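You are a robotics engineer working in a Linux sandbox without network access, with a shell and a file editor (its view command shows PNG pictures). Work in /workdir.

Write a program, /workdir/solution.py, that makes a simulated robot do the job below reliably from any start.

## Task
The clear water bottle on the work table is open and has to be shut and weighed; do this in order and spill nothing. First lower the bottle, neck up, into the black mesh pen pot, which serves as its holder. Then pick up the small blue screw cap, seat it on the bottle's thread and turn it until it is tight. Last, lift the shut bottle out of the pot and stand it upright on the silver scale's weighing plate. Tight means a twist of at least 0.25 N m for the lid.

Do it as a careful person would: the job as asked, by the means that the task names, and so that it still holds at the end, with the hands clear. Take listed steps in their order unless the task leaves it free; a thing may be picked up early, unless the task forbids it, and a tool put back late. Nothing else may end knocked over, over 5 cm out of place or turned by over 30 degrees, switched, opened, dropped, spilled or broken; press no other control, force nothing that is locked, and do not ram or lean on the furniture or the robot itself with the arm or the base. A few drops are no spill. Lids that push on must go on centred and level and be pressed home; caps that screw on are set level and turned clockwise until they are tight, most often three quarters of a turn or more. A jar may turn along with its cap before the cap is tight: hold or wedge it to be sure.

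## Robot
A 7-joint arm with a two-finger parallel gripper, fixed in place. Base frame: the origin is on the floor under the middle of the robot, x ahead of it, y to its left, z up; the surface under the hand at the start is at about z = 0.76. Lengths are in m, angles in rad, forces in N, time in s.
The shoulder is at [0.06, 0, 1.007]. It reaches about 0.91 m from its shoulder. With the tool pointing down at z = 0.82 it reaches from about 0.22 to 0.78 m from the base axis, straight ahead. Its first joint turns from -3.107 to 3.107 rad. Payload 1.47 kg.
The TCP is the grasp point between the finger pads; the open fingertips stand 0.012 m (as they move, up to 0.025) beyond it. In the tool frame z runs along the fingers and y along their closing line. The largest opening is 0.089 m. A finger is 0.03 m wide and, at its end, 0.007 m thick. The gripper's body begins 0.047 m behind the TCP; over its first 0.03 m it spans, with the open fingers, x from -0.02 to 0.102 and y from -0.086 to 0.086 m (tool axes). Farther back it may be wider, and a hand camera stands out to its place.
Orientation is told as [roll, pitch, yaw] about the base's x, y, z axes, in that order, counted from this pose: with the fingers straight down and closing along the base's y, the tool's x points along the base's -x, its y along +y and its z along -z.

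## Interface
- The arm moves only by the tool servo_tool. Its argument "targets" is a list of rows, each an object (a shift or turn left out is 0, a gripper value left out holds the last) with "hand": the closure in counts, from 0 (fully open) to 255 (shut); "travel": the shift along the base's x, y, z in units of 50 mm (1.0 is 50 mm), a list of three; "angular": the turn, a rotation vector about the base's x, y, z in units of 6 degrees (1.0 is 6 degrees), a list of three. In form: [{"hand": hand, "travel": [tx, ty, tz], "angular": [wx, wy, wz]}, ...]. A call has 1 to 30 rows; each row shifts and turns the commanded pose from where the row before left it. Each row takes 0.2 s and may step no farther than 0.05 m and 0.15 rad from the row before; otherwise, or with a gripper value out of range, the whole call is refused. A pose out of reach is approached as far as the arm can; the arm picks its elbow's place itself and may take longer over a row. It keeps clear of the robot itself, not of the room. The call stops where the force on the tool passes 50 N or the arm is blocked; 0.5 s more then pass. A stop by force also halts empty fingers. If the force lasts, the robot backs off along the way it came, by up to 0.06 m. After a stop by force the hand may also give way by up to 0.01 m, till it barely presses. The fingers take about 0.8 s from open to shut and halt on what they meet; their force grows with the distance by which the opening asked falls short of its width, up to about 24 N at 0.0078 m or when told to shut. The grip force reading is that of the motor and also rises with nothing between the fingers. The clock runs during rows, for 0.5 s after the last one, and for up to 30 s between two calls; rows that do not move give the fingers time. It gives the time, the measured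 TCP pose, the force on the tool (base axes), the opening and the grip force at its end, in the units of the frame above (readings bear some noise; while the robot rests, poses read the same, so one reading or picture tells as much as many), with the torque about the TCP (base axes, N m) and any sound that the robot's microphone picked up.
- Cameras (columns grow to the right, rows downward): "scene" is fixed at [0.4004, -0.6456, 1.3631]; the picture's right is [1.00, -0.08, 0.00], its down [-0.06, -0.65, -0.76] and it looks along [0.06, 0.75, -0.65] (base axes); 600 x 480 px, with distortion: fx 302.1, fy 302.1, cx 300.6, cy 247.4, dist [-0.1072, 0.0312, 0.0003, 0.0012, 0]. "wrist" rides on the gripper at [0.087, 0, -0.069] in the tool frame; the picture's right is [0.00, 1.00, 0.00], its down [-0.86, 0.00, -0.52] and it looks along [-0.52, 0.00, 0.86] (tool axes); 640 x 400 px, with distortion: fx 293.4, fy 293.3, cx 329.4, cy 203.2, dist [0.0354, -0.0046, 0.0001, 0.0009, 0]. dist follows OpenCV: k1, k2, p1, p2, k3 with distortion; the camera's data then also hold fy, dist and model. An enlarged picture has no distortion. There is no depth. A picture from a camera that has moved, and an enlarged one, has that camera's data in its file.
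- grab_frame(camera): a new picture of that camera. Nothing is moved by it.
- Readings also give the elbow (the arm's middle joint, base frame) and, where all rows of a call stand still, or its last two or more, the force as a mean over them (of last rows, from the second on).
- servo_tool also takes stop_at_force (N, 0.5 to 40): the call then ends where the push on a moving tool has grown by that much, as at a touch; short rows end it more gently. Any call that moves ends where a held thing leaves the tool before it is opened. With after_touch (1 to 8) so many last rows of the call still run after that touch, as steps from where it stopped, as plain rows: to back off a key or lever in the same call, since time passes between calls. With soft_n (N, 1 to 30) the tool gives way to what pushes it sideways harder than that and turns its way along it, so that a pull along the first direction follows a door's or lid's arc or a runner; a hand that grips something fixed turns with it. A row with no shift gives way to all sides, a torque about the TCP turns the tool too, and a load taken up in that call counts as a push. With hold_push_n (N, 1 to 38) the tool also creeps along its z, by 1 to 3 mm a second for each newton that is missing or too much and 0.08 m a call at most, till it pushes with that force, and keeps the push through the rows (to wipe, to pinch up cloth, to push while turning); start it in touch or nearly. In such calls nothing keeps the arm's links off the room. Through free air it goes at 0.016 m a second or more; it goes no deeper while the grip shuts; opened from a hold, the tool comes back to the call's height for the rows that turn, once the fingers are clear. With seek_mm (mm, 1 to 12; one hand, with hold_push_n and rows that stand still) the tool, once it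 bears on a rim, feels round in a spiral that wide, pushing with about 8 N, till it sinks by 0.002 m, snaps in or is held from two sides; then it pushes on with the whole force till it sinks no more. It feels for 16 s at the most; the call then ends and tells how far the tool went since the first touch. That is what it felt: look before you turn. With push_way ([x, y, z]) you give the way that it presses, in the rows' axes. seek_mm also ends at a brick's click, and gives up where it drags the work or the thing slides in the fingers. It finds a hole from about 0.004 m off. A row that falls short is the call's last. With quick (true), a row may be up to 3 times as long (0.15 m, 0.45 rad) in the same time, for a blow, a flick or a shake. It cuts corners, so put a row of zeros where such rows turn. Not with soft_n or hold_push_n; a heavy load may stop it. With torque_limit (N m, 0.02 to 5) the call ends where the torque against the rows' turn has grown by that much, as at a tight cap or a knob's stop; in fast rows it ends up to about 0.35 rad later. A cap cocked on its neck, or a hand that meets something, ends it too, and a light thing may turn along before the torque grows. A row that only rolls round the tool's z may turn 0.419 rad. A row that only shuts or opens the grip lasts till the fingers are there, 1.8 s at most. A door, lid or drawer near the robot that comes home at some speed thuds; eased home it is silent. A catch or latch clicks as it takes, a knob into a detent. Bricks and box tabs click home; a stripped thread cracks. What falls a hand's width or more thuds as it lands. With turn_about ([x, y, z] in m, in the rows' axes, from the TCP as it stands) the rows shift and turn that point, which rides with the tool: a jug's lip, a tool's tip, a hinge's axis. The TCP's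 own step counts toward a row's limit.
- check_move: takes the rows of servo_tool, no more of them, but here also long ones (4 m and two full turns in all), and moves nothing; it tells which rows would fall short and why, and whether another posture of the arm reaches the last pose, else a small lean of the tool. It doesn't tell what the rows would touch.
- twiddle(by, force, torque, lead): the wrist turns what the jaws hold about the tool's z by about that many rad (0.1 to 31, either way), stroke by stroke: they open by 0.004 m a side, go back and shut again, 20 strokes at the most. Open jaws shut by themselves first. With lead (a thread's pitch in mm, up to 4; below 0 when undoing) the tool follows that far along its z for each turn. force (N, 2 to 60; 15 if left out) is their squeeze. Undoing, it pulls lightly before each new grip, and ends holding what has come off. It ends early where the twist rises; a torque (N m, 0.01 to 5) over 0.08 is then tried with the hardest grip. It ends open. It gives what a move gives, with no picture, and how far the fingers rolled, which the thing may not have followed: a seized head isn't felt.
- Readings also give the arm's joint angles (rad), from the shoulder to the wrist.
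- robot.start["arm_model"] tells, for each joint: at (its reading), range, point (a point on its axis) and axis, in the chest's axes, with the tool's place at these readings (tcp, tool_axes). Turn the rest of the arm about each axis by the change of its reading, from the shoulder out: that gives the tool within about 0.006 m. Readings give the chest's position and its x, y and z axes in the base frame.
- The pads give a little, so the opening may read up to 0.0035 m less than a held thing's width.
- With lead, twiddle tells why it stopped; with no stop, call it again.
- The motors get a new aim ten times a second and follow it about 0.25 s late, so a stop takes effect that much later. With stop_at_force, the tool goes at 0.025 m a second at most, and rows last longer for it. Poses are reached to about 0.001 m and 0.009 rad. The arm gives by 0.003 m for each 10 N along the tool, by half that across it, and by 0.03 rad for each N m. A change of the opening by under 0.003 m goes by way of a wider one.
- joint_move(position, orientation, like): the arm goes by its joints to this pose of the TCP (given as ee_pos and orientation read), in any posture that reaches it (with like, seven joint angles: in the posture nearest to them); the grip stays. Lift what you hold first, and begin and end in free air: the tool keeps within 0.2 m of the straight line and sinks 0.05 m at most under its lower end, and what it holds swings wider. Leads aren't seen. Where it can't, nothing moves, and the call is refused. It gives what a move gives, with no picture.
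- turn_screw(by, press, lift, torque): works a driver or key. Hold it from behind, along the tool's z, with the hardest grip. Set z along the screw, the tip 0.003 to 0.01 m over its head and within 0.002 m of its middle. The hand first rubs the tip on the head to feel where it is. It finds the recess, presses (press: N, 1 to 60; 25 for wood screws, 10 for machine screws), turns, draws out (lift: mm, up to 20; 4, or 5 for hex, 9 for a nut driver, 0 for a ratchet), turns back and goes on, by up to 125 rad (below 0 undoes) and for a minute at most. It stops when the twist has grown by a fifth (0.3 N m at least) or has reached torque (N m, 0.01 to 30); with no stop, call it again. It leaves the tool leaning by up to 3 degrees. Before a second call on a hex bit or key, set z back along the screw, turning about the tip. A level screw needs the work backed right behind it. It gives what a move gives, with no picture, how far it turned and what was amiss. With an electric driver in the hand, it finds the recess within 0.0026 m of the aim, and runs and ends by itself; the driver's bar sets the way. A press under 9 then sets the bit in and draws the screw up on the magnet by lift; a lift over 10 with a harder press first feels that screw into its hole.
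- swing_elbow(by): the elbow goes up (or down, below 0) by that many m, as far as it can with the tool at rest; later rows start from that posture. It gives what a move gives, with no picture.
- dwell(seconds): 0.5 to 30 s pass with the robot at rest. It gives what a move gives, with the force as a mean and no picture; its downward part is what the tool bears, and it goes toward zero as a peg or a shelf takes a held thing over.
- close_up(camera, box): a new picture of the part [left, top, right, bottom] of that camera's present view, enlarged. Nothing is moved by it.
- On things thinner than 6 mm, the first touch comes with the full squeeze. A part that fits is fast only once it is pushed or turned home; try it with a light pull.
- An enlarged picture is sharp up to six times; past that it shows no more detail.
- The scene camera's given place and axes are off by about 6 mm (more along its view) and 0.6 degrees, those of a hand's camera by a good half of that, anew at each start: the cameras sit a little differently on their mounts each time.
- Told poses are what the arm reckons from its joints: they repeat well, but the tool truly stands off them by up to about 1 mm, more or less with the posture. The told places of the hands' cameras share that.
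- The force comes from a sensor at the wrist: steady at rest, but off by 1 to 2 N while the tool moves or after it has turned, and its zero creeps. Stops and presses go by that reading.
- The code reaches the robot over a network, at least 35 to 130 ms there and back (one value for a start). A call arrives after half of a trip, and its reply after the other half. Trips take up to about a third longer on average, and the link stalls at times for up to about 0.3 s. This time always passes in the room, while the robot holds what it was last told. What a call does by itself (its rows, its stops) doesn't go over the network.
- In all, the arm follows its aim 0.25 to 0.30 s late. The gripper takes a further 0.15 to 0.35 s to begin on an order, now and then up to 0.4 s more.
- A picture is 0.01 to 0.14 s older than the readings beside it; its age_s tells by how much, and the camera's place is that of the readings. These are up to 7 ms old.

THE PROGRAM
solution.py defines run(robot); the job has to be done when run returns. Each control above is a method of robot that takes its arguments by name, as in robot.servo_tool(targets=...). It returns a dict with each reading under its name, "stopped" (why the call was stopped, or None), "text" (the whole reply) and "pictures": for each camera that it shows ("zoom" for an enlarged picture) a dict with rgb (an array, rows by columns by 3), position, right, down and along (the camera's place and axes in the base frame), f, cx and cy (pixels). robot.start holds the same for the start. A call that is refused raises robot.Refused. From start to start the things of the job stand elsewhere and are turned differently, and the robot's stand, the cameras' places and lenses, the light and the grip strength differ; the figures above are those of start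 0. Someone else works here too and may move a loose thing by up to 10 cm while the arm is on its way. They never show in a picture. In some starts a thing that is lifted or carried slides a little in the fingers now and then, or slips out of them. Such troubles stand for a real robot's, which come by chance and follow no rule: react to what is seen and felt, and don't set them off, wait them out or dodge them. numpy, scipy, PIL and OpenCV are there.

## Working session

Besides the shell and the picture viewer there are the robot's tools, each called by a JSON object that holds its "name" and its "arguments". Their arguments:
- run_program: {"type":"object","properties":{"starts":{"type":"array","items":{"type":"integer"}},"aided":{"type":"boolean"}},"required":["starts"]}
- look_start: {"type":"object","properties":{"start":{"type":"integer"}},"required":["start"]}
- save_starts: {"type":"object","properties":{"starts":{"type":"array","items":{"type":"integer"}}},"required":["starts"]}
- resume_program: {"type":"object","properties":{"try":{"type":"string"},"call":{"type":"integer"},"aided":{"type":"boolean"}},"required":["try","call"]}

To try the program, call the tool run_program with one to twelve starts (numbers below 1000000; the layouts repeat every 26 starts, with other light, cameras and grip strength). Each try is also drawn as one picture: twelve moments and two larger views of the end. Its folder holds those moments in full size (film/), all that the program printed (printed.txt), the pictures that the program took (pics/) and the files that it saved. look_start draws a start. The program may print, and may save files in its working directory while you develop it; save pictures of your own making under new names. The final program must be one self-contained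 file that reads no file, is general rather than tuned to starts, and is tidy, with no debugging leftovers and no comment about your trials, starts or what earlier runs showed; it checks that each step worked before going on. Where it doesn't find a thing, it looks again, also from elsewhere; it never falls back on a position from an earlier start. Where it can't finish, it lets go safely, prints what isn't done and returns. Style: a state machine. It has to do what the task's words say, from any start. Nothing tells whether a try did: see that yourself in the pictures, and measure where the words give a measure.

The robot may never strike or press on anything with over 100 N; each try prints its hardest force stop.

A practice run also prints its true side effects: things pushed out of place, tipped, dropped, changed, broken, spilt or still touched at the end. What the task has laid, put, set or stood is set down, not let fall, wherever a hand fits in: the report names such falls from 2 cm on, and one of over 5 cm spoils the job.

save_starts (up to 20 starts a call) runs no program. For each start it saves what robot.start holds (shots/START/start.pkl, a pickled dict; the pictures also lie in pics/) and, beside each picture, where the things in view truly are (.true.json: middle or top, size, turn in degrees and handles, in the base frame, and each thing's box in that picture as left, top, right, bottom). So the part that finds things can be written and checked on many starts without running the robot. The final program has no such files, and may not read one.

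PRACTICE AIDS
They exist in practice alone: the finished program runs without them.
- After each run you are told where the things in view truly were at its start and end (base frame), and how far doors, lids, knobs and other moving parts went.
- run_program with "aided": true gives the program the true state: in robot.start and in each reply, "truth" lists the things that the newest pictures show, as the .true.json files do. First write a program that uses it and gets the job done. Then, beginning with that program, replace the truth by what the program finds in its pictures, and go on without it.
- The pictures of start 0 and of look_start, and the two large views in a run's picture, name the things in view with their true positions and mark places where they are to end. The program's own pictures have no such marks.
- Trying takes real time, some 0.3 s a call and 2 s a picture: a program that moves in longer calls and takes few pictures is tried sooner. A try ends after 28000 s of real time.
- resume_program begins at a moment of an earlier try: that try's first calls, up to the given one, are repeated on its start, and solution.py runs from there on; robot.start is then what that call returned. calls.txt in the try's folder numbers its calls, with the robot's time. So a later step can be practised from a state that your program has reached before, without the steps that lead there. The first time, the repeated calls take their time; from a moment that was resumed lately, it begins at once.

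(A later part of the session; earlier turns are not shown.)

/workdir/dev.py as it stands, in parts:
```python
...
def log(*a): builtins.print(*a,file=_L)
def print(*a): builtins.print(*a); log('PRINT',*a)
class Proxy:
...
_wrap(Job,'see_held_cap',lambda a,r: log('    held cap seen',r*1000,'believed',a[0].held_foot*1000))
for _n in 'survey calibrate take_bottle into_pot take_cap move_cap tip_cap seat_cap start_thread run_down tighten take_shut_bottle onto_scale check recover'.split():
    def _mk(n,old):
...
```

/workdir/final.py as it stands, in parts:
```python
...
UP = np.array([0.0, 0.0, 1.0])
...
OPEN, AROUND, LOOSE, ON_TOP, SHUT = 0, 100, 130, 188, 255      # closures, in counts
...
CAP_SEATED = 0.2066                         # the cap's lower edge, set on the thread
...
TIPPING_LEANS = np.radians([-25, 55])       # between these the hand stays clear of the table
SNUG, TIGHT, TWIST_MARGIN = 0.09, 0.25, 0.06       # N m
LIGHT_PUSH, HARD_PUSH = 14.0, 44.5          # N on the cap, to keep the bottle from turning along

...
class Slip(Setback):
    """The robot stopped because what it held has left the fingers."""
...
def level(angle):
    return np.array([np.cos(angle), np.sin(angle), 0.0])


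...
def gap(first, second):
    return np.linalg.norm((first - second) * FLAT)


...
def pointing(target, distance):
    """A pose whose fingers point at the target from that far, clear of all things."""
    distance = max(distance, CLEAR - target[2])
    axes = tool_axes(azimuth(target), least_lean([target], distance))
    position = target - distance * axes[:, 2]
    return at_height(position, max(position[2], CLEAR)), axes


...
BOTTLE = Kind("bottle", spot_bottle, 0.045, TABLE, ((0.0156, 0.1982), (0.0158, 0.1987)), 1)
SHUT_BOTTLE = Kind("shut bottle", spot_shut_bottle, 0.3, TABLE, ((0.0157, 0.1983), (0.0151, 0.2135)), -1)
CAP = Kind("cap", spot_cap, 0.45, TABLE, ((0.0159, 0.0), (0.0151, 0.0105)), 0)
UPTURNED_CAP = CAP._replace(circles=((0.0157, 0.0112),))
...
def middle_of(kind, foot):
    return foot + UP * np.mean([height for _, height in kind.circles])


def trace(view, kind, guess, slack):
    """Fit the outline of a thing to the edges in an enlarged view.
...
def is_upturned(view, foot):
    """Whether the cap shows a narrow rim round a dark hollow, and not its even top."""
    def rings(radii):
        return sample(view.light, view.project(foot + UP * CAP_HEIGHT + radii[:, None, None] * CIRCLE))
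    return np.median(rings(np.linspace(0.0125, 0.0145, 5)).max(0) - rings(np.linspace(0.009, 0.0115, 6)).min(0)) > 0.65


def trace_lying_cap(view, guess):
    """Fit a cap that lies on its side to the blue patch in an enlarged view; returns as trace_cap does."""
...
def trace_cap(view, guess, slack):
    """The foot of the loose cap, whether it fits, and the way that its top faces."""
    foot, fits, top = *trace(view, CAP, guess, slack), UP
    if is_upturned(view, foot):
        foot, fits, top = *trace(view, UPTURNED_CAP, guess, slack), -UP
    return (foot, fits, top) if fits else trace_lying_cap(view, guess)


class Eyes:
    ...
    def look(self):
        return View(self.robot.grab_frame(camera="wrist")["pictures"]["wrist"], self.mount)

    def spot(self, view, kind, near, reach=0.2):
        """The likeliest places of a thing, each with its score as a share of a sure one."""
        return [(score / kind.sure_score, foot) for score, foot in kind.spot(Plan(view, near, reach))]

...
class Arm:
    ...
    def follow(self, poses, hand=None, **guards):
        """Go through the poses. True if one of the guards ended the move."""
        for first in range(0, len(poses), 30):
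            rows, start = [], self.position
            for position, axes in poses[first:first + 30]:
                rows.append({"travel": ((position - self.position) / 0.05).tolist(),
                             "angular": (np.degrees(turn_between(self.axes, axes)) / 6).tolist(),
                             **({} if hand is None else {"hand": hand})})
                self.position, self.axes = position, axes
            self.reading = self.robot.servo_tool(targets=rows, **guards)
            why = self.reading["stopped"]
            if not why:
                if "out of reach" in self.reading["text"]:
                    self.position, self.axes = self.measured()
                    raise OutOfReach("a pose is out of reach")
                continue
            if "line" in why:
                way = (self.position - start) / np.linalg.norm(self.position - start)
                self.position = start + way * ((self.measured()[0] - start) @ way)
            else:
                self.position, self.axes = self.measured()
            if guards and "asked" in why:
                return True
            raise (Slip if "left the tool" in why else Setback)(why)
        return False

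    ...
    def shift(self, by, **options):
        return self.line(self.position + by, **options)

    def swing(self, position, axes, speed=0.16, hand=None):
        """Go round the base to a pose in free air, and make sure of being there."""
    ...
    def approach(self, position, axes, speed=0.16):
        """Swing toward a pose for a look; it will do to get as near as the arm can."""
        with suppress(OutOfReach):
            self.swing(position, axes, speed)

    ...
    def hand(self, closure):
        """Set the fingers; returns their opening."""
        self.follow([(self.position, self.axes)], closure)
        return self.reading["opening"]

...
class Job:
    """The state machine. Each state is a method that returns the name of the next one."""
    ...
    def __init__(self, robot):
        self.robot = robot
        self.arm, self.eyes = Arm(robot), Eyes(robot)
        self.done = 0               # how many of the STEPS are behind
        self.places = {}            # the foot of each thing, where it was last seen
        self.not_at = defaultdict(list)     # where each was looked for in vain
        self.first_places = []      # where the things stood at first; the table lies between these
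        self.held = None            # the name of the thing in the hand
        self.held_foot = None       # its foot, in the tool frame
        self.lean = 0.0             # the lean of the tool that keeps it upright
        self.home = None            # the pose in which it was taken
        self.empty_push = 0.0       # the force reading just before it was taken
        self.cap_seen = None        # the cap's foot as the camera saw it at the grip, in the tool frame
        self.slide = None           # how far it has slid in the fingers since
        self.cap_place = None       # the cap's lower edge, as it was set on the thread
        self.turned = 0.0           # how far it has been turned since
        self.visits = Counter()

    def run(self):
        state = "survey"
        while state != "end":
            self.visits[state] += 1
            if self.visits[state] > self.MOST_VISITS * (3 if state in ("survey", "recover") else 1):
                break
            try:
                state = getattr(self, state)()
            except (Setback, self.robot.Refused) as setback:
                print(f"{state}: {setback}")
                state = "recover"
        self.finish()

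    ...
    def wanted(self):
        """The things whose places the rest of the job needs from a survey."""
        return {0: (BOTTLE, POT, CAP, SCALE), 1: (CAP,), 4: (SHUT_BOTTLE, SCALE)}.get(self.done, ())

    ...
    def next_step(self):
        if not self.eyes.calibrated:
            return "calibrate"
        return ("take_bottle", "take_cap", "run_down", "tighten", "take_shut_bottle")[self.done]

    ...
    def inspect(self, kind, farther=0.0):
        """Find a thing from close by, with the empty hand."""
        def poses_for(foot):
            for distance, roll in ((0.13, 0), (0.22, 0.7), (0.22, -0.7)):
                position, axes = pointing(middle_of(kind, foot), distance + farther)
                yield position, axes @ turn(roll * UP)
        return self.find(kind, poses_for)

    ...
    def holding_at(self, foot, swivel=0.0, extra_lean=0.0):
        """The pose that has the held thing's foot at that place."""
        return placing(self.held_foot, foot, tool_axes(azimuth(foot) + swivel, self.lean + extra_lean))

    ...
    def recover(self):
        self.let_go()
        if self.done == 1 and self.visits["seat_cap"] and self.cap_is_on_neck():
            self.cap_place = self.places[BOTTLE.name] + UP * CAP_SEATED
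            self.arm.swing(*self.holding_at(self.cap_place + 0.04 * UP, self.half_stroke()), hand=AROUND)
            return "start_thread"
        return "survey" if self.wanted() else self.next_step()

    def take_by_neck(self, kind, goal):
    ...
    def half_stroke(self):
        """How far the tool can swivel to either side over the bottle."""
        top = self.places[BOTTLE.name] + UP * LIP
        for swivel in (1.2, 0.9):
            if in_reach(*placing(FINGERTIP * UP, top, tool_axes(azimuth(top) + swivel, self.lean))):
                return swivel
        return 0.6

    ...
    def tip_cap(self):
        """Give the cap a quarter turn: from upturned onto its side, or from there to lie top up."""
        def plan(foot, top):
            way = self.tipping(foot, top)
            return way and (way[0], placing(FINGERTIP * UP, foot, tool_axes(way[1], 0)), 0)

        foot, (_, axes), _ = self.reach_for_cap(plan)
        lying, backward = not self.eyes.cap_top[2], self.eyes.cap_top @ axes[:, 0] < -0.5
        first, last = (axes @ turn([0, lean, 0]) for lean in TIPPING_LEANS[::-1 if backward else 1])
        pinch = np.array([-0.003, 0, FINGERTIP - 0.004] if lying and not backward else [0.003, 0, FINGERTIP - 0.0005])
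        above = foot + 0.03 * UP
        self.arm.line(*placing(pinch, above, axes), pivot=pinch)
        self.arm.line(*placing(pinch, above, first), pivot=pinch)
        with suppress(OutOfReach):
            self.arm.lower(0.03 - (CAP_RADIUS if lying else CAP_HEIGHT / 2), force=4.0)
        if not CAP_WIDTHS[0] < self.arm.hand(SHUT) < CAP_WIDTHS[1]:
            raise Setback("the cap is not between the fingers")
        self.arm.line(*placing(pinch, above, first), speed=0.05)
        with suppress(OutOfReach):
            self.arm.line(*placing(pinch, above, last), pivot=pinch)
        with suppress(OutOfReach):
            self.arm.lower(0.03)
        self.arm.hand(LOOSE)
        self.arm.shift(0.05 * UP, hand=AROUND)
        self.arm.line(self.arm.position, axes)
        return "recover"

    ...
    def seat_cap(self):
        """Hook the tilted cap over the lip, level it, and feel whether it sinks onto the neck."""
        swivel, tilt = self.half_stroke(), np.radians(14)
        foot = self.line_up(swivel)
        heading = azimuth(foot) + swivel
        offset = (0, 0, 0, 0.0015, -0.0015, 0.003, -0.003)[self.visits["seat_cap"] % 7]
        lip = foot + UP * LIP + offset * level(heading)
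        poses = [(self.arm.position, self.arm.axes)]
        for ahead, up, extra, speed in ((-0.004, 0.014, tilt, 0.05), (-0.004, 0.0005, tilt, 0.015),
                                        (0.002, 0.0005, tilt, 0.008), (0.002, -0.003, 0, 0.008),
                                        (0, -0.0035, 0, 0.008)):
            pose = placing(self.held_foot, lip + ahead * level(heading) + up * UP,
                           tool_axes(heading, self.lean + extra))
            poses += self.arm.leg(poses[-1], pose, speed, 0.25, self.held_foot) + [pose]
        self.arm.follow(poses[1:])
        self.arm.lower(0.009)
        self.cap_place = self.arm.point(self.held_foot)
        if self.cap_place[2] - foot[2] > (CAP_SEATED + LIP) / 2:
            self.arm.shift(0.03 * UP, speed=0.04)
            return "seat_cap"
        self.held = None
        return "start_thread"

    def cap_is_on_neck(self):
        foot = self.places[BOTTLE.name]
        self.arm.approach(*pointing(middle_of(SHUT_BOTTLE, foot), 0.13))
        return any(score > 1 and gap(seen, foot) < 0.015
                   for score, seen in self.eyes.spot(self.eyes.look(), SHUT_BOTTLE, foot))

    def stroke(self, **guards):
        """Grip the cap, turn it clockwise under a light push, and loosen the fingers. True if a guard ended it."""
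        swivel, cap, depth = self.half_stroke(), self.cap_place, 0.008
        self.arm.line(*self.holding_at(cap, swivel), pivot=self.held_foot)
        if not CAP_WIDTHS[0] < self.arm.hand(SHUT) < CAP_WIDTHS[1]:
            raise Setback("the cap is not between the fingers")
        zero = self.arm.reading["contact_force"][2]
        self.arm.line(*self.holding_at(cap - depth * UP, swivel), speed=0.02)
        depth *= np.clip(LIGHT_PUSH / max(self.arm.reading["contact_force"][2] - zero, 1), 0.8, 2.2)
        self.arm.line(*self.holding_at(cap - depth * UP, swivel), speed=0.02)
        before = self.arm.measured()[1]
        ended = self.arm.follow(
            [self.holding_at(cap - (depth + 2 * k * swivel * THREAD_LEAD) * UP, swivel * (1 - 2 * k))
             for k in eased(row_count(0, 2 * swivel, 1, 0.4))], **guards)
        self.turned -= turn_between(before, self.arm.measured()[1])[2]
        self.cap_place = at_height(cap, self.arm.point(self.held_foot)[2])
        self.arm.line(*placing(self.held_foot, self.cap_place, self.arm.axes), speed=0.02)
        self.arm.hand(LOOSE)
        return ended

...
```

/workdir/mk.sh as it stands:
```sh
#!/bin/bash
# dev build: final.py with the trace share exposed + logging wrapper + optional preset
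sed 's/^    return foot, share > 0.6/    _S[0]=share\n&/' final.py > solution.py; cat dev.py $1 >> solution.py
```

```bash
cd /workdir; python - <<'E'
s=open('final.py').read()
def rep(a,b,n=1):
    global s
    assert s.count(a)==n,(s.count(a),a)
    s=s.replace(a,b)
rep('''        if self.done == 1 and self.visits["seat_cap"] and self.cap_is_on_neck():
            self.cap_place = self.places[BOTTLE.name] + UP * CAP_SEATED
            self.arm.swing(*self.holding_at(self.cap_place + 0.04 * UP, self.half_stroke()), hand=AROUND)
            return "start_thread"
        return "survey" if self.wanted() else self.next_step()
''','''        if self.done == 1 and self.visits["seat_cap"]:
            return "review_neck"
        return "survey" if self.wanted() else self.next_step()
''')
a=s.index('    def cap_is_on_neck(self):'); b=s.index('    def stroke(self, **guards):')
s=s[:a]+'''    def review_neck(self):
        """After a setback, see whether the cap has stayed on the neck, and else where the bottle is."""
        foot = self.places[BOTTLE.name]
        self.arm.approach(*pointing(middle_of(SHUT_BOTTLE, foot), 0.13))
        if any(score > 1 and gap(seen, foot) < 0.015
               for score, seen in self.eyes.spot(self.eyes.look(), SHUT_BOTTLE, foot)):
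            self.cap_place = foot + UP * CAP_SEATED
            self.arm.swing(*self.holding_at(self.cap_place + 0.04 * UP, self.half_stroke()), hand=AROUND)
            return "start_thread"
        with suppress(Setback):
            self.inspect(BOTTLE)
        return "survey"

'''+s[b:]
rep('''(3 if state in ("survey", "recover") else 1)''','''(3 if state in ("survey", "recover", "review_neck") else 1)''')
open('final.py','w').write(s)
d=open('dev.py').read()
d=d.replace('seat_cap start_thread','seat_cap review_neck start_thread')
open('dev.py','w').write(d)
E
cat > exp_faults.py <<'E'

def run(robot):
    j=Job(Proxy(robot)); a=j.arm
    rng=np.random.default_rng(int(abs(robot.start['truth'][0].get('centre',robot.start['truth'][0].get('top'))[0])*1e4))
    def off(name,r=0.095):
        j.places[name]=j.places[name]+r*level(rng.uniform(0,6.28)); log('PRINT fault: place of',name)
    def hook(state,visit,before=None,after=None):
        old=getattr(j,state)
        def f():
            if j.visits[state]==visit and before: before()
            r=old()
            if j.visits[state]==visit and after: after()
            return r
        setattr(j,state,f)
    hook('take_bottle',1,before=lambda:(off('bottle'),off('pot')))
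    hook('take_cap',1,before=lambda:off('cap'),after=lambda:off('bottle'))
    hook('tighten',1,before=lambda:off('shut bottle'),after=lambda:off('scale'))
    lower=a.lower; done=set()
    def drop(*x,**k):
        if x[0]==0.009 and 'cap' not in done:
            done.add('cap'); a.shift(0.006*UP,speed=0.02); a.hand(AROUND); raise Slip('fault: cap dropped on the neck')
        return lower(*x,**k)
    a.lower=drop
    bb=j.bears_bottle
    def bears():
        r=bb()
        if j.done==4 and 'shut' not in done:
            done.add('shut'); a.shift(0.02*UP,speed=0.03); a.hand(AROUND); j.held=None; raise Slip('fault: shut bottle dropped in the pot')
        return r
    j.bears_bottle=bears
    j.run()
E
./mk.sh exp_faults.py; python -c "import solution"
```

```text
(no output)
```

{"name": "run_program", "arguments": {"starts": [1,5,13,20], "aided": true}}

```text
start 1: the program ran to its end; ended at 295 s after 210 calls; force stops 0; side effects: none; picture: runs/039_start1/film.png
truly, at the start (base frame, m): water bottle middle [0.355, 0.449, 0.866], turned 13.0 degrees; pen pot middle [0.61, 0.304, 0.809], turned -59.0 degrees; kitchen scale pan top [0.583, 0.046, 0.778], turned -45.0 degrees; kraft box lid lip middle [0.349, 0.604, 0.824], turned to 79.0 degrees (shut 90.0, open 0.0); kraft box front wall middle [0.354, 0.609, 0.801], turned to 90.5 degrees (shut 90.0, open 0.0); kraft box lid middle [0.393, 0.648, 0.843], turned to 90.6 degrees (shut 90.0, open 0.0); lid middle [0.323, 0.182, 0.766], turned -45.0 degrees; kraft box right lid flap middle [0.458, 0.583, 0.827], turned to 77.0 degrees (shut 90.0, open 0.0); kraft box left lid flap middle [0.327, 0.713, 0.827], turned to 77.0 degrees (shut 90.0, open 0.0)
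truly, at the end (base frame, m): water bottle middle [0.585, 0.049, 0.884], turned -51.0 degrees; pen pot middle [0.611, 0.304, 0.809], turned -61.0 degrees; lid middle [0.585, 0.049, 0.988], turned 81.0 degrees; kitchen scale middle [0.571, 0.033, 0.769], turned -45.0 degrees; kitchen scale tare button middle [0.549, -0.066, 0.779], slid to -0.0 (shut 0.0, open 0.002); top blank left front flap middle [0.879, -0.023, 0.783], turned to -0.0 degrees (shut 90.0, open 0.0); second blank left front flap middle [0.88, -0.022, 0.782], turned to -0.0 degrees (shut 90.0, open 0.0); third blank left front flap middle [0.88, -0.021, 0.781], turned to -0.0 degrees (shut 90.0, open 0.0); eleventh blank left front flap middle [0.875, -0.016, 0.775], turned to -0.0 degrees (shut 90.0, open 0.0); twenty-ninth blank left front flap middle [0.859, -0.013, 0.761], turned to 0.0 degrees (shut 90.0, open 0.0); nineteenth blank left front flap middle [0.869, -0.011, 0.769], turned to -0.0 degrees (shut 90.0, open 0.0); seventh blank left front flap middle [0.879, -0.019, 0.778], turned to -0.0 degrees (shut 90.0, open 0.0); twenty-sixth blank left front flap middle [0.864, -0.007, 0.763], turned to 0.0 degrees (shut 90.0, open 0.0); fifteenth blank left front flap middle [0.874, -0.014, 0.772], turned to -0.0 degrees (shut 90.0, open 0.0); twenty-second blank left front flap middle [0.869, -0.008, 0.767], turned to -0.0 degrees (shut 90.0, open 0.0)
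truly, parts that move: kraft box lid lip turns from 90 (shut) to 0 (open) degrees: 79 at the start, 79 to 79 on the way, 79 at the end; kraft box front wall turns from 90 (shut) to 0 (open) degrees: 90.5 at the start, 90.5 to 90.5 on the way, 90.5 at the end; kraft box lid turns from 90 (shut) to 0 (open) degrees: 90.6 at the start, 90.6 to 90.6 on the way, 90.6 at the end; kraft box right lid flap turns from 90 (shut) to 0 (open) degrees: 77 at the start, 77 to 77 on the way, 77 at the end; kraft box left lid flap turns from 90 (shut) to 0 (open) degrees: 77 at the start, 77 to 77 on the way, 77 at the end; kraft box right lip tab turns from 90 (shut) to 0 (open) degrees: 90 at the start, 90 to 90 on the way, 90 at the end; kraft box right side wall turns from 90 (shut) to 0 (open) degrees: 90 at the start, 90 to 90 on the way, 90 at the end; kraft box back wall turns from 90 (shut) to 0 (open) degrees: 90.1 at the start, 90.1 to 90.1 on the way, 90.1 at the end
seat_cap: the bottle is not where it was
seat_cap: fault: cap dropped on the neck
take_shut_bottle: fault: shut bottle dropped in the pot
Done: the bottle is shut tight and stands on the scale.

start 5: the program ran to its end; ended at 395 s after 267 calls; force stops 0; side effects: none; picture: runs/039_start5/film.png
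truly, at the start (base frame, m): water bottle middle [0.025, 0.626, 0.866], turned 108.0 degrees; pen pot middle [0.094, 0.74, 0.809], turned 76.0 degrees; kitchen scale pan top [0.454, 0.518, 0.778], turned 0.0 degrees
truly, at the end (base frame, m): water bottle middle [0.455, 0.517, 0.884], turned 36.0 degrees; pen pot middle [0.095, 0.739, 0.809], turned 72.0 degrees; kitchen scale pan top [0.454, 0.518, 0.778], turned 0.0 degrees; lid middle [0.455, 0.517, 0.988], turned 78.0 degrees; kitchen scale middle [0.454, 0.5, 0.769], turned 0.0 degrees; kitchen scale tare button middle [0.509, 0.414, 0.779], slid to -0.0 (shut 0.0, open 0.002); top blank left front flap middle [0.638, 0.556, 0.783], turned to -0.0 degrees (shut 90.0, open 0.0); second blank left front flap middle [0.638, 0.556, 0.782], turned to -0.0 degrees (shut 90.0, open 0.0); third blank left front flap middle [0.637, 0.557, 0.781], turned to -0.0 degrees (shut 90.0, open 0.0); eleventh blank left front flap middle [0.63, 0.557, 0.775], turned to -0.0 degrees (shut 90.0, open 0.0); seventh blank left front flap middle [0.635, 0.558, 0.778], turned to -0.0 degrees (shut 90.0, open 0.0); nineteenth blank left front flap middle [0.623, 0.557, 0.769], turned to -0.0 degrees (shut 90.0, open 0.0); fifteenth blank left front flap middle [0.628, 0.558, 0.772], turned to -0.0 degrees (shut 90.0, open 0.0); twenty-second blank left front flap middle [0.62, 0.558, 0.767], turned to -0.0 degrees (shut 90.0, open 0.0); twenty-sixth blank left front flap middle [0.616, 0.556, 0.763], turned to 0.0 degrees (shut 90.0, open 0.0); twenty-seventh blank left front flap middle [0.616, 0.556, 0.763], turned to 0.0 degrees (shut 90.0, open 0.0)
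truly, parts that move: kraft box right lip tab turns from 90 (shut) to 0 (open) degrees: 90 at the start, 90 to 90 on the way, 90 at the end; kraft box lid lip turns from 90 (shut) to 0 (open) degrees: 79 at the start, 79 to 79 on the way, 79 at the end; kraft box right lid flap turns from 90 (shut) to 0 (open) degrees: 77 at the start, 77 to 77 on the way, 77 at the end; kraft box lid turns from 90 (shut) to 0 (open) degrees: 90.6 at the start, 90.6 to 90.6 on the way, 90.6 at the end; kraft box front wall turns from 90 (shut) to 0 (open) degrees: 90.5 at the start, 90.5 to 90.5 on the way, 90.5 at the end; kraft box right side wall turns from 90 (shut) to 0 (open) degrees: 90 at the start, 90 to 90 on the way, 90 at the end; kraft box left lid flap turns from 90 (shut) to 0 (open) degrees: 77 at the start, 77 to 77 on the way, 77 at the end; kraft box left lip tab turns from 90 (shut) to 0 (open) degrees: 90 at the start, 90 to 90 on the way, 90 at the end
into_pot: the pot is not where it was
seat_cap: the bottle is not where it was
seat_cap: fault: cap dropped on the neck
take_shut_bottle: fault: shut bottle dropped in the pot
Done: the bottle is shut tight and stands on the scale.

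start 13: the program ran to its end; ended at 397 s after 295 calls; force stops 0; side effects: none; picture: runs/039_start13/film.png
truly, at the start (base frame, m): water bottle middle [0.178, 0.815, 0.866], turned -21.0 degrees; pen pot middle [0.265, 0.599, 0.809], turned -20.0 degrees; kitchen scale pan top [0.545, 0.568, 0.778], turned 0.0 degrees
truly, at the end (base frame, m): water bottle middle [0.544, 0.57, 0.884], turned -121.0 degrees; pen pot middle [0.269, 0.6, 0.809], turned -25.0 degrees; kitchen scale pan top [0.545, 0.568, 0.778], turned 0.0 degrees; lid middle [0.544, 0.57, 0.988], turned 74.0 degrees; kitchen scale middle [0.545, 0.55, 0.769], turned 0.0 degrees; kitchen scale tare button middle [0.6, 0.464, 0.779], slid to -0.0 (shut 0.0, open 0.002); top blank left front flap middle [0.688, 0.606, 0.783], turned to -0.0 degrees (shut 90.0, open 0.0); second blank left front flap middle [0.688, 0.606, 0.782], turned to -0.0 degrees (shut 90.0, open 0.0); third blank left front flap middle [0.687, 0.607, 0.781], turned to -0.0 degrees (shut 90.0, open 0.0); fourth blank left front flap middle [0.687, 0.606, 0.781], turned to -0.0 degrees (shut 90.0, open 0.0); fifth blank left front flap middle [0.686, 0.607, 0.78], turned to -0.0 degrees (shut 90.0, open 0.0); sixth blank left front flap middle [0.686, 0.606, 0.779], turned to -0.0 degrees (shut 90.0, open 0.0); eleventh blank left front flap middle [0.68, 0.607, 0.775], turned to -0.0 degrees (shut 90.0, open 0.0); seventh blank left front flap middle [0.685, 0.608, 0.778], turned to -0.0 degrees (shut 90.0, open 0.0); eighth blank left front flap middle [0.685, 0.608, 0.777], turned to -0.0 degrees (shut 90.0, open 0.0); twelfth blank left front flap middle [0.68, 0.607, 0.774], turned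 to -0.0 degrees (shut 90.0, open 0.0)
truly, parts that move: kraft box right lip tab turns from 90 (shut) to 0 (open) degrees: 90 at the start, 90 to 90 on the way, 90 at the end; kraft box right lid flap turns from 90 (shut) to 0 (open) degrees: 77 at the start, 77 to 77 on the way, 77 at the end; kraft box lid lip turns from 90 (shut) to 0 (open) degrees: 79 at the start, 79 to 79 on the way, 79 at the end; kraft box lid turns from 90 (shut) to 0 (open) degrees: 90.6 at the start, 90.6 to 90.6 on the way, 90.6 at the end; kraft box right side wall turns from 90 (shut) to 0 (open) degrees: 90 at the start, 90 to 90 on the way, 90 at the end; kraft box front wall turns from 90 (shut) to 0 (open) degrees: 90.5 at the start, 90.5 to 90.5 on the way, 90.5 at the end; kraft box left lid flap turns from 90 (shut) to 0 (open) degrees: 77 at the start, 77 to 77 on the way, 77 at the end; kraft box left lip tab turns from 90 (shut) to 0 (open) degrees: 90 at the start, 90 to 90 on the way, 90 at the end
seat_cap: the bottle is not where it was
seat_cap: fault: cap dropped on the neck
seat_cap: the cap is not seen in the fingers
take_shut_bottle: fault: shut bottle dropped in the pot
Done: the bottle is shut tight and stands on the scale.

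start 20: the program ran to its end; ended at 362 s after 260 calls; force stops 0; side effects: none; picture: runs/039_start20/film.png
truly, at the start (base frame, m): water bottle middle [0.047, 0.555, 0.866], turned 78.0 degrees; pen pot middle [0.205, 0.744, 0.809], turned 152.0 degrees; kitchen scale pan top [0.537, 0.518, 0.778], turned 0.0 degrees; lid middle [0.257, 0.43, 0.766], turned 0.0 degrees; kraft box right lip tab middle [0.064, 0.763, 0.821], turned to 90.0 degrees (shut 90.0, open 0.0); kraft box lid lip middle [-0.023, 0.747, 0.824], turned to 79.0 degrees (shut 90.0, open 0.0)
truly, at the end (base frame, m): water bottle middle [0.534, 0.517, 0.884], turned 19.0 degrees; pen pot middle [0.205, 0.746, 0.809], turned 150.0 degrees; kitchen scale pan top [0.537, 0.518, 0.778], turned 0.0 degrees; lid middle [0.534, 0.517, 0.988], turned 102.0 degrees; kitchen scale middle [0.537, 0.5, 0.769], turned 0.0 degrees; kitchen scale tare button middle [0.592, 0.414, 0.779], slid to -0.0 (shut 0.0, open 0.002); top blank left front flap middle [0.688, 0.556, 0.783], turned to -0.0 degrees (shut 90.0, open 0.0); second blank left front flap middle [0.688, 0.556, 0.782], turned to -0.0 degrees (shut 90.0, open 0.0); third blank left front flap middle [0.687, 0.557, 0.781], turned to -0.0 degrees (shut 90.0, open 0.0); fourth blank left front flap middle [0.687, 0.556, 0.781], turned to -0.0 degrees (shut 90.0, open 0.0); fifth blank left front flap middle [0.686, 0.557, 0.78], turned to -0.0 degrees (shut 90.0, open 0.0); sixth blank left front flap middle [0.686, 0.556, 0.779], turned to -0.0 degrees (shut 90.0, open 0.0); seventh blank left front flap middle [0.685, 0.558, 0.778], turned to -0.0 degrees (shut 90.0, open 0.0); eleventh blank left front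 flap middle [0.68, 0.557, 0.775], turned to -0.0 degrees (shut 90.0, open 0.0); eighth blank left front flap middle [0.685, 0.558, 0.777], turned to -0.0 degrees (shut 90.0, open 0.0); twelfth blank left front flap middle [0.68, 0.557, 0.774], turned to -0.0 degrees (shut 90.0, open 0.0)
truly, parts that move: kraft box right lip tab turns from 90 (shut) to 0 (open) degrees: 90 at the start, 90 to 90 on the way, 90 at the end; kraft box lid lip turns from 90 (shut) to 0 (open) degrees: 79 at the start, 79 to 79 on the way, 79 at the end; kraft box front wall turns from 90 (shut) to 0 (open) degrees: 90.5 at the start, 90.5 to 90.5 on the way, 90.5 at the end; kraft box lid turns from 90 (shut) to 0 (open) degrees: 90.6 at the start, 90.6 to 90.6 on the way, 90.6 at the end; kraft box right lid flap turns from 90 (shut) to 0 (open) degrees: 77 at the start, 77 to 77 on the way, 77 at the end; kraft box left lid flap turns from 90 (shut) to 0 (open) degrees: 77 at the start, 77 to 77 on the way, 77 at the end; kraft box right front flap turns from 90 (shut) to 0 (open) degrees: 90 at the start, 90 to 90 on the way, 90 at the end; kraft box right side wall turns from 90 (shut) to 0 (open) degrees: 90 at the start, 90 to 90 on the way, 90 at the end
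into_pot: the pot is not where it was
seat_cap: the bottle is not where it was
seat_cap: fault: cap dropped on the neck
take_shut_bottle: fault: shut bottle dropped in the pot
Done: the bottle is shut tight and stands on the scale.
```

```bash
cd /workdir; python summ.py 039 | cut -c1-110; sed -n '/fault: cap dropped/,/STATE run_down/p' runs/039_start13/log.txt | sed 's/ o=\[[^]]*\]//; s/ T=\[[^]]*\]//' | grep -E "STATE|PRINT|lid|dwell|spot shut|trace cap" | cut -c1-130 | head -34; sed -n '/STATE into_pot/,/STATE recover/p' runs/039_start5/log.txt | grep -E "spot|trace" | head -12 | cut -c1-120
```

```text
039      1 L 1 t=295 F=27 turn 246+15 pot 1mm -2° pan [  2   3 106] t0 seats 1 {'take_shut_bottle': 2, 'seat_c
039      5 L 5 t=395 F=26 turn 248+12 pot 1mm -4° pan [  1  -1 106] t0 seats 1 {'take_bottle': 2, 'take_shut_b
039     13 L13 t=397 F=26 turn 244+14 pot 4mm -5° pan [ -1   2 106] t0 seats 2 {'start_thread': 2, 'take_shut_
039     20 L20 t=362 F=24 turn 247+13 pot 2mm -2° pan [ -3  -1 106] t0 seats 1 {'take_bottle': 2, 'take_shut_b
PRINT seat_cap: fault: cap dropped on the neck
STATE recover
STATE review_neck
    spot shut bottle 2.64@[0.267 0.597] 0.09@[0.115 0.397]
STATE start_thread
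      TRUE lid [0.266, 0.6, 0.978] y108.0 t23
      TRUE lid [0.266, 0.601, 0.977] y108.0 t22
      TRUE bottle [0.265, 0.599, 0.87] y-32.0 t0 ; lid [0.267, 0.602, 0.977] y108.0 t22
      TRUE bottle [0.268, 0.601, 0.87] y-91.0 t0 ; en pot [0.265, 0.599, 0.809] y-21.0 t0 ; lid [0.269, 0.599, 0.977] y-18.0 t23
      TRUE bottle [0.268, 0.6, 0.871] y-91.0 t0 ; lid [0.269, 0.597, 0.978] y-18.0 t23
      TRUE bottle [0.268, 0.601, 0.87] y-91.0 t0 ; lid [0.269, 0.599, 0.978] y-18.0 t21
  150 dwell n0  t=196 p=[0.2687 0.5971 0.9962] F=[ 1.  -0.2  2.4] w=0.0432 g=0.1
      TRUE bottle [0.268, 0.6, 0.871] y-91.0 t1 ; lid [0.269, 0.597, 0.979] y-19.0 t19
      TRUE bottle [0.268, 0.601, 0.87] y-91.0 t0 ; lid [0.269, 0.597, 0.984] y-19.0 t19
  153 dwell n0  t=200 p=[0.2687 0.5964 1.002 ] F=[ 1.1 -0.2  2.1] w=0.0336 g=27.6
      TRUE lid [0.269, 0.597, 1.016] y-19.0 t19
STATE seat_cap
      TRUE lid [0.301, 0.57, 1.006] y108.0 t19
      TRUE lid [0.301, 0.571, 1.006] y108.0 t19
    trace cap guess [0.3025 0.5685 0.9962] -> [0.304  0.5693 0.9968] share 0.00 0.55
    trace cap guess [0.3025 0.5685 0.9922] -> [0.3058 0.5668 0.9941] share 0.00 0.48
    trace cap guess [0.3025 0.5685 0.9882] -> [0.3083 0.5643 0.9876] share 0.00 0.42
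PRINT seat_cap: the cap is not seen in the fingers
STATE recover
      TRUE lid [0.301, 0.571, 1.018] y108.0 t19
      TRUE lid [0.269, 0.478, 1.018] y5.0 t19
      TRUE lid [0.268, 0.478, 0.771] y5.0 t19
      TRUE lid [0.27, 0.477, 0.766] y4.0 t0
STATE review_neck
    spot shut bottle 0.70@[0.284 0.567] 0.09@[0.098 0.445]
STATE survey
STATE take_cap
    trace cap guess [0.27  0.478 0.76 ] -> [0.2706 0.4765 0.7599] share 1.00 0.90
    trace cap guess [0.2926 0.6165 0.76  ] -> [0.2978 0.6249 0.76  ] share 0.00 0.48
    spot pot 1.38@[0.093 0.741] 0.65@[0.009 0.537]
    trace pot guess [0.0926 0.7414 0.76  ] -> [0.095  0.7418 0.7602] share 1.00 0.91
    spot pot 1.00@[0.094 0.742] 0.52@[0.076 0.612]
    trace pot guess [0.094 0.742 0.76 ] -> [0.0945 0.7403 0.7602] share 1.00 0.84
    spot bottle 1.68@[0.095 0.736] 0.47@[0.293 0.584]
    trace bottle guess [0.0945 0.7363 0.764 ] -> [0.094 0.737 0.765] share 1.00 1.00
    spot pot 0.76@[0.093 0.742] 0.49@[-0.025  0.788]
    spot cap 1.70@[0.172 0.432] 0.00@[0.42  0.394]
    trace cap guess [0.1724 0.4316 0.76  ] -> [0.173  0.4303 0.7601] share 1.00 0.97
    spot cap 1.68@[0.173 0.432] 0.01@[-0.015  0.232]
    trace cap guess [0.173  0.4323 0.76  ] -> [0.1734 0.431  0.7601] share 1.00 0.92
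    spot cap 1.76@[0.173 0.431] 0.00@[0.087 0.379]
```

```bash
cd /workdir; grep -h -A3 "STATE review_neck" runs/039*/log.txt | grep "spot shut"; grep -h -A14 "STATE recover" runs/03[678]*/log.txt | grep "spot shut" | head; awk 'length>120{print FILENAME": "FNR": "length}' final.py; python -m pyflakes final.py 2>&1 | head; python - <<'E'
import re,ast
s=open('final.py').read()
t=ast.parse(s)
names=set()
for n in ast.walk(t):
    if isinstance(n,ast.FunctionDef): names.add(n.name)
for n in t.body:
    if isinstance(n,ast.Assign):
        for x in ast.walk(n.targets[0]):
            if isinstance(x,ast.Name): names.add(x.id)
print([n for n in names if len(re.findall(r'\b'+n+r'\b',s))<2])
print([a for a in set(re.findall(r'self\.(\w+) *[=,]',s)) if len(re.findall(r'\.'+a+r'\b',s))<2])
E
```

```text
    spot shut bottle 0.96@[0.511 0.284] 0.96@[0.509 0.284]
    spot shut bottle 2.62@[0.61  0.303] 0.06@[0.416 0.269]
    spot shut bottle 0.78@[0.315 0.573] 0.09@[0.273 0.603]
    spot shut bottle 2.64@[0.267 0.597] 0.09@[0.115 0.397]
    spot shut bottle 0.70@[0.284 0.567] 0.09@[0.098 0.445]
    spot shut bottle 0.10@[0.198 0.75 ] 0.01@[-0.004  0.71 ]
    spot shut bottle 2.66@[0.204 0.746] 0.01@[0.032 0.596]
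    spot shut bottle 0.08@[0.092 0.745] 0.00@[0.086 0.785]
    spot shut bottle 2.66@[0.094 0.737] 0.21@[-0.106  0.583]
    spot shut bottle 0.63@[0.153 0.575] 0.06@[0.159 0.615]
    spot shut bottle 0.45@[0.151 0.569] 0.45@[0.153 0.569]
    spot shut bottle 0.71@[0.145 0.575] 0.71@[0.147 0.575]
    spot shut bottle 0.68@[0.153 0.575] 0.06@[0.159 0.617]
    spot shut bottle 0.58@[ 0.542 -0.231] 0.08@[ 0.406 -0.053]
    spot shut bottle 0.42@[ 0.548 -0.157] 0.42@[ 0.544 -0.155]
    spot shut bottle 0.72@[ 0.548 -0.159] 0.72@[ 0.55  -0.159]
    spot shut bottle 0.90@[0.261 0.463] 0.90@[0.261 0.461]
python3.13: No module named pyflakes
[]
[]
```

```bash
cd /workdir; python - <<'E'
s=open('final.py').read()
def rep(a,b,n=1):
    global s
    assert s.count(a)==n,(s.count(a),a)
    s=s.replace(a,b)
rep('''    foot, fits, top = *trace(view, CAP, guess, slack), UP
    if is_upturned(view, foot):
        foot, fits, top = *trace(view, UPTURNED_CAP, guess, slack), -UP
    return (foot, fits, top) if fits else trace_lying_cap(view, guess)
''','''    foot, fits = trace(view, CAP, guess, slack)
    upturned = is_upturned(view, foot)
    if upturned:
        foot, fits = trace(view, UPTURNED_CAP, guess, slack)
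    if not fits:
        return trace_lying_cap(view, guess)
    return foot, True, -UP if upturned else UP
''')
rep('''        if any(score > 1 and gap(seen, foot) < 0.015
               for score, seen in self.eyes.spot(self.eyes.look(), SHUT_BOTTLE, foot)):
''','''        discs = self.eyes.spot(self.eyes.look(), SHUT_BOTTLE, foot)
        if any(score > 1.7 and gap(seen, foot) < 0.015 for score, seen in discs):   # a cap below looks smaller
''')
rep('''        offset = (0, 0, 0, 0.0015, -0.0015, 0.003, -0.003)[self.visits["seat_cap"] % 7]
''','''        offset = SEATING_OFFSETS[(self.visits["seat_cap"] - 1) % len(SEATING_OFFSETS)]
''')
rep('''SNUG, TIGHT, TWIST_MARGIN = 0.09, 0.25, 0.06       # N m
''','''SEATING_OFFSETS = (0, 0, 0, 0.0015, -0.0015, 0.003, -0.003)    # of the aim, attempt by attempt
SNUG, TIGHT, TWIST_MARGIN = 0.09, 0.25, 0.06                   # N m
''')
rep('''                way = (self.position - start) / np.linalg.norm(self.position - start)
''','''                way = (self.position - start) / max(np.linalg.norm(self.position - start), 1e-9)
''')
rep('''        """Give the cap a quarter turn: from upturned onto its side, or from there to lie top up."""
''','''        """Give the cap a quarter turn: from upturned onto its side, or from there to lie top up.

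        The wrist may fall a little short at the steep lean; the next look tells how the cap lies.
        """
''')
rep('''        self.cap_place = None       # the cap's lower edge, as it was set on the thread
''','''        self.cap_place = None       # the cap's lower edge, once it sits on the neck
''')
rep('''        self.turned = 0.0           # how far it has been turned since
''','''        self.turned = 0.0           # how far it has been turned there
''')
open('final.py','w').write(s)
E
awk 'length>120{print FILENAME": "FNR": "length}' final.py; cp final.py solution.py; cp final.py final_v4.py; python -c "import solution"; grep -n -i -E "start [0-9]|trial|earlier run|debug|truth|open\(" solution.py
```

```text
(no output)
```

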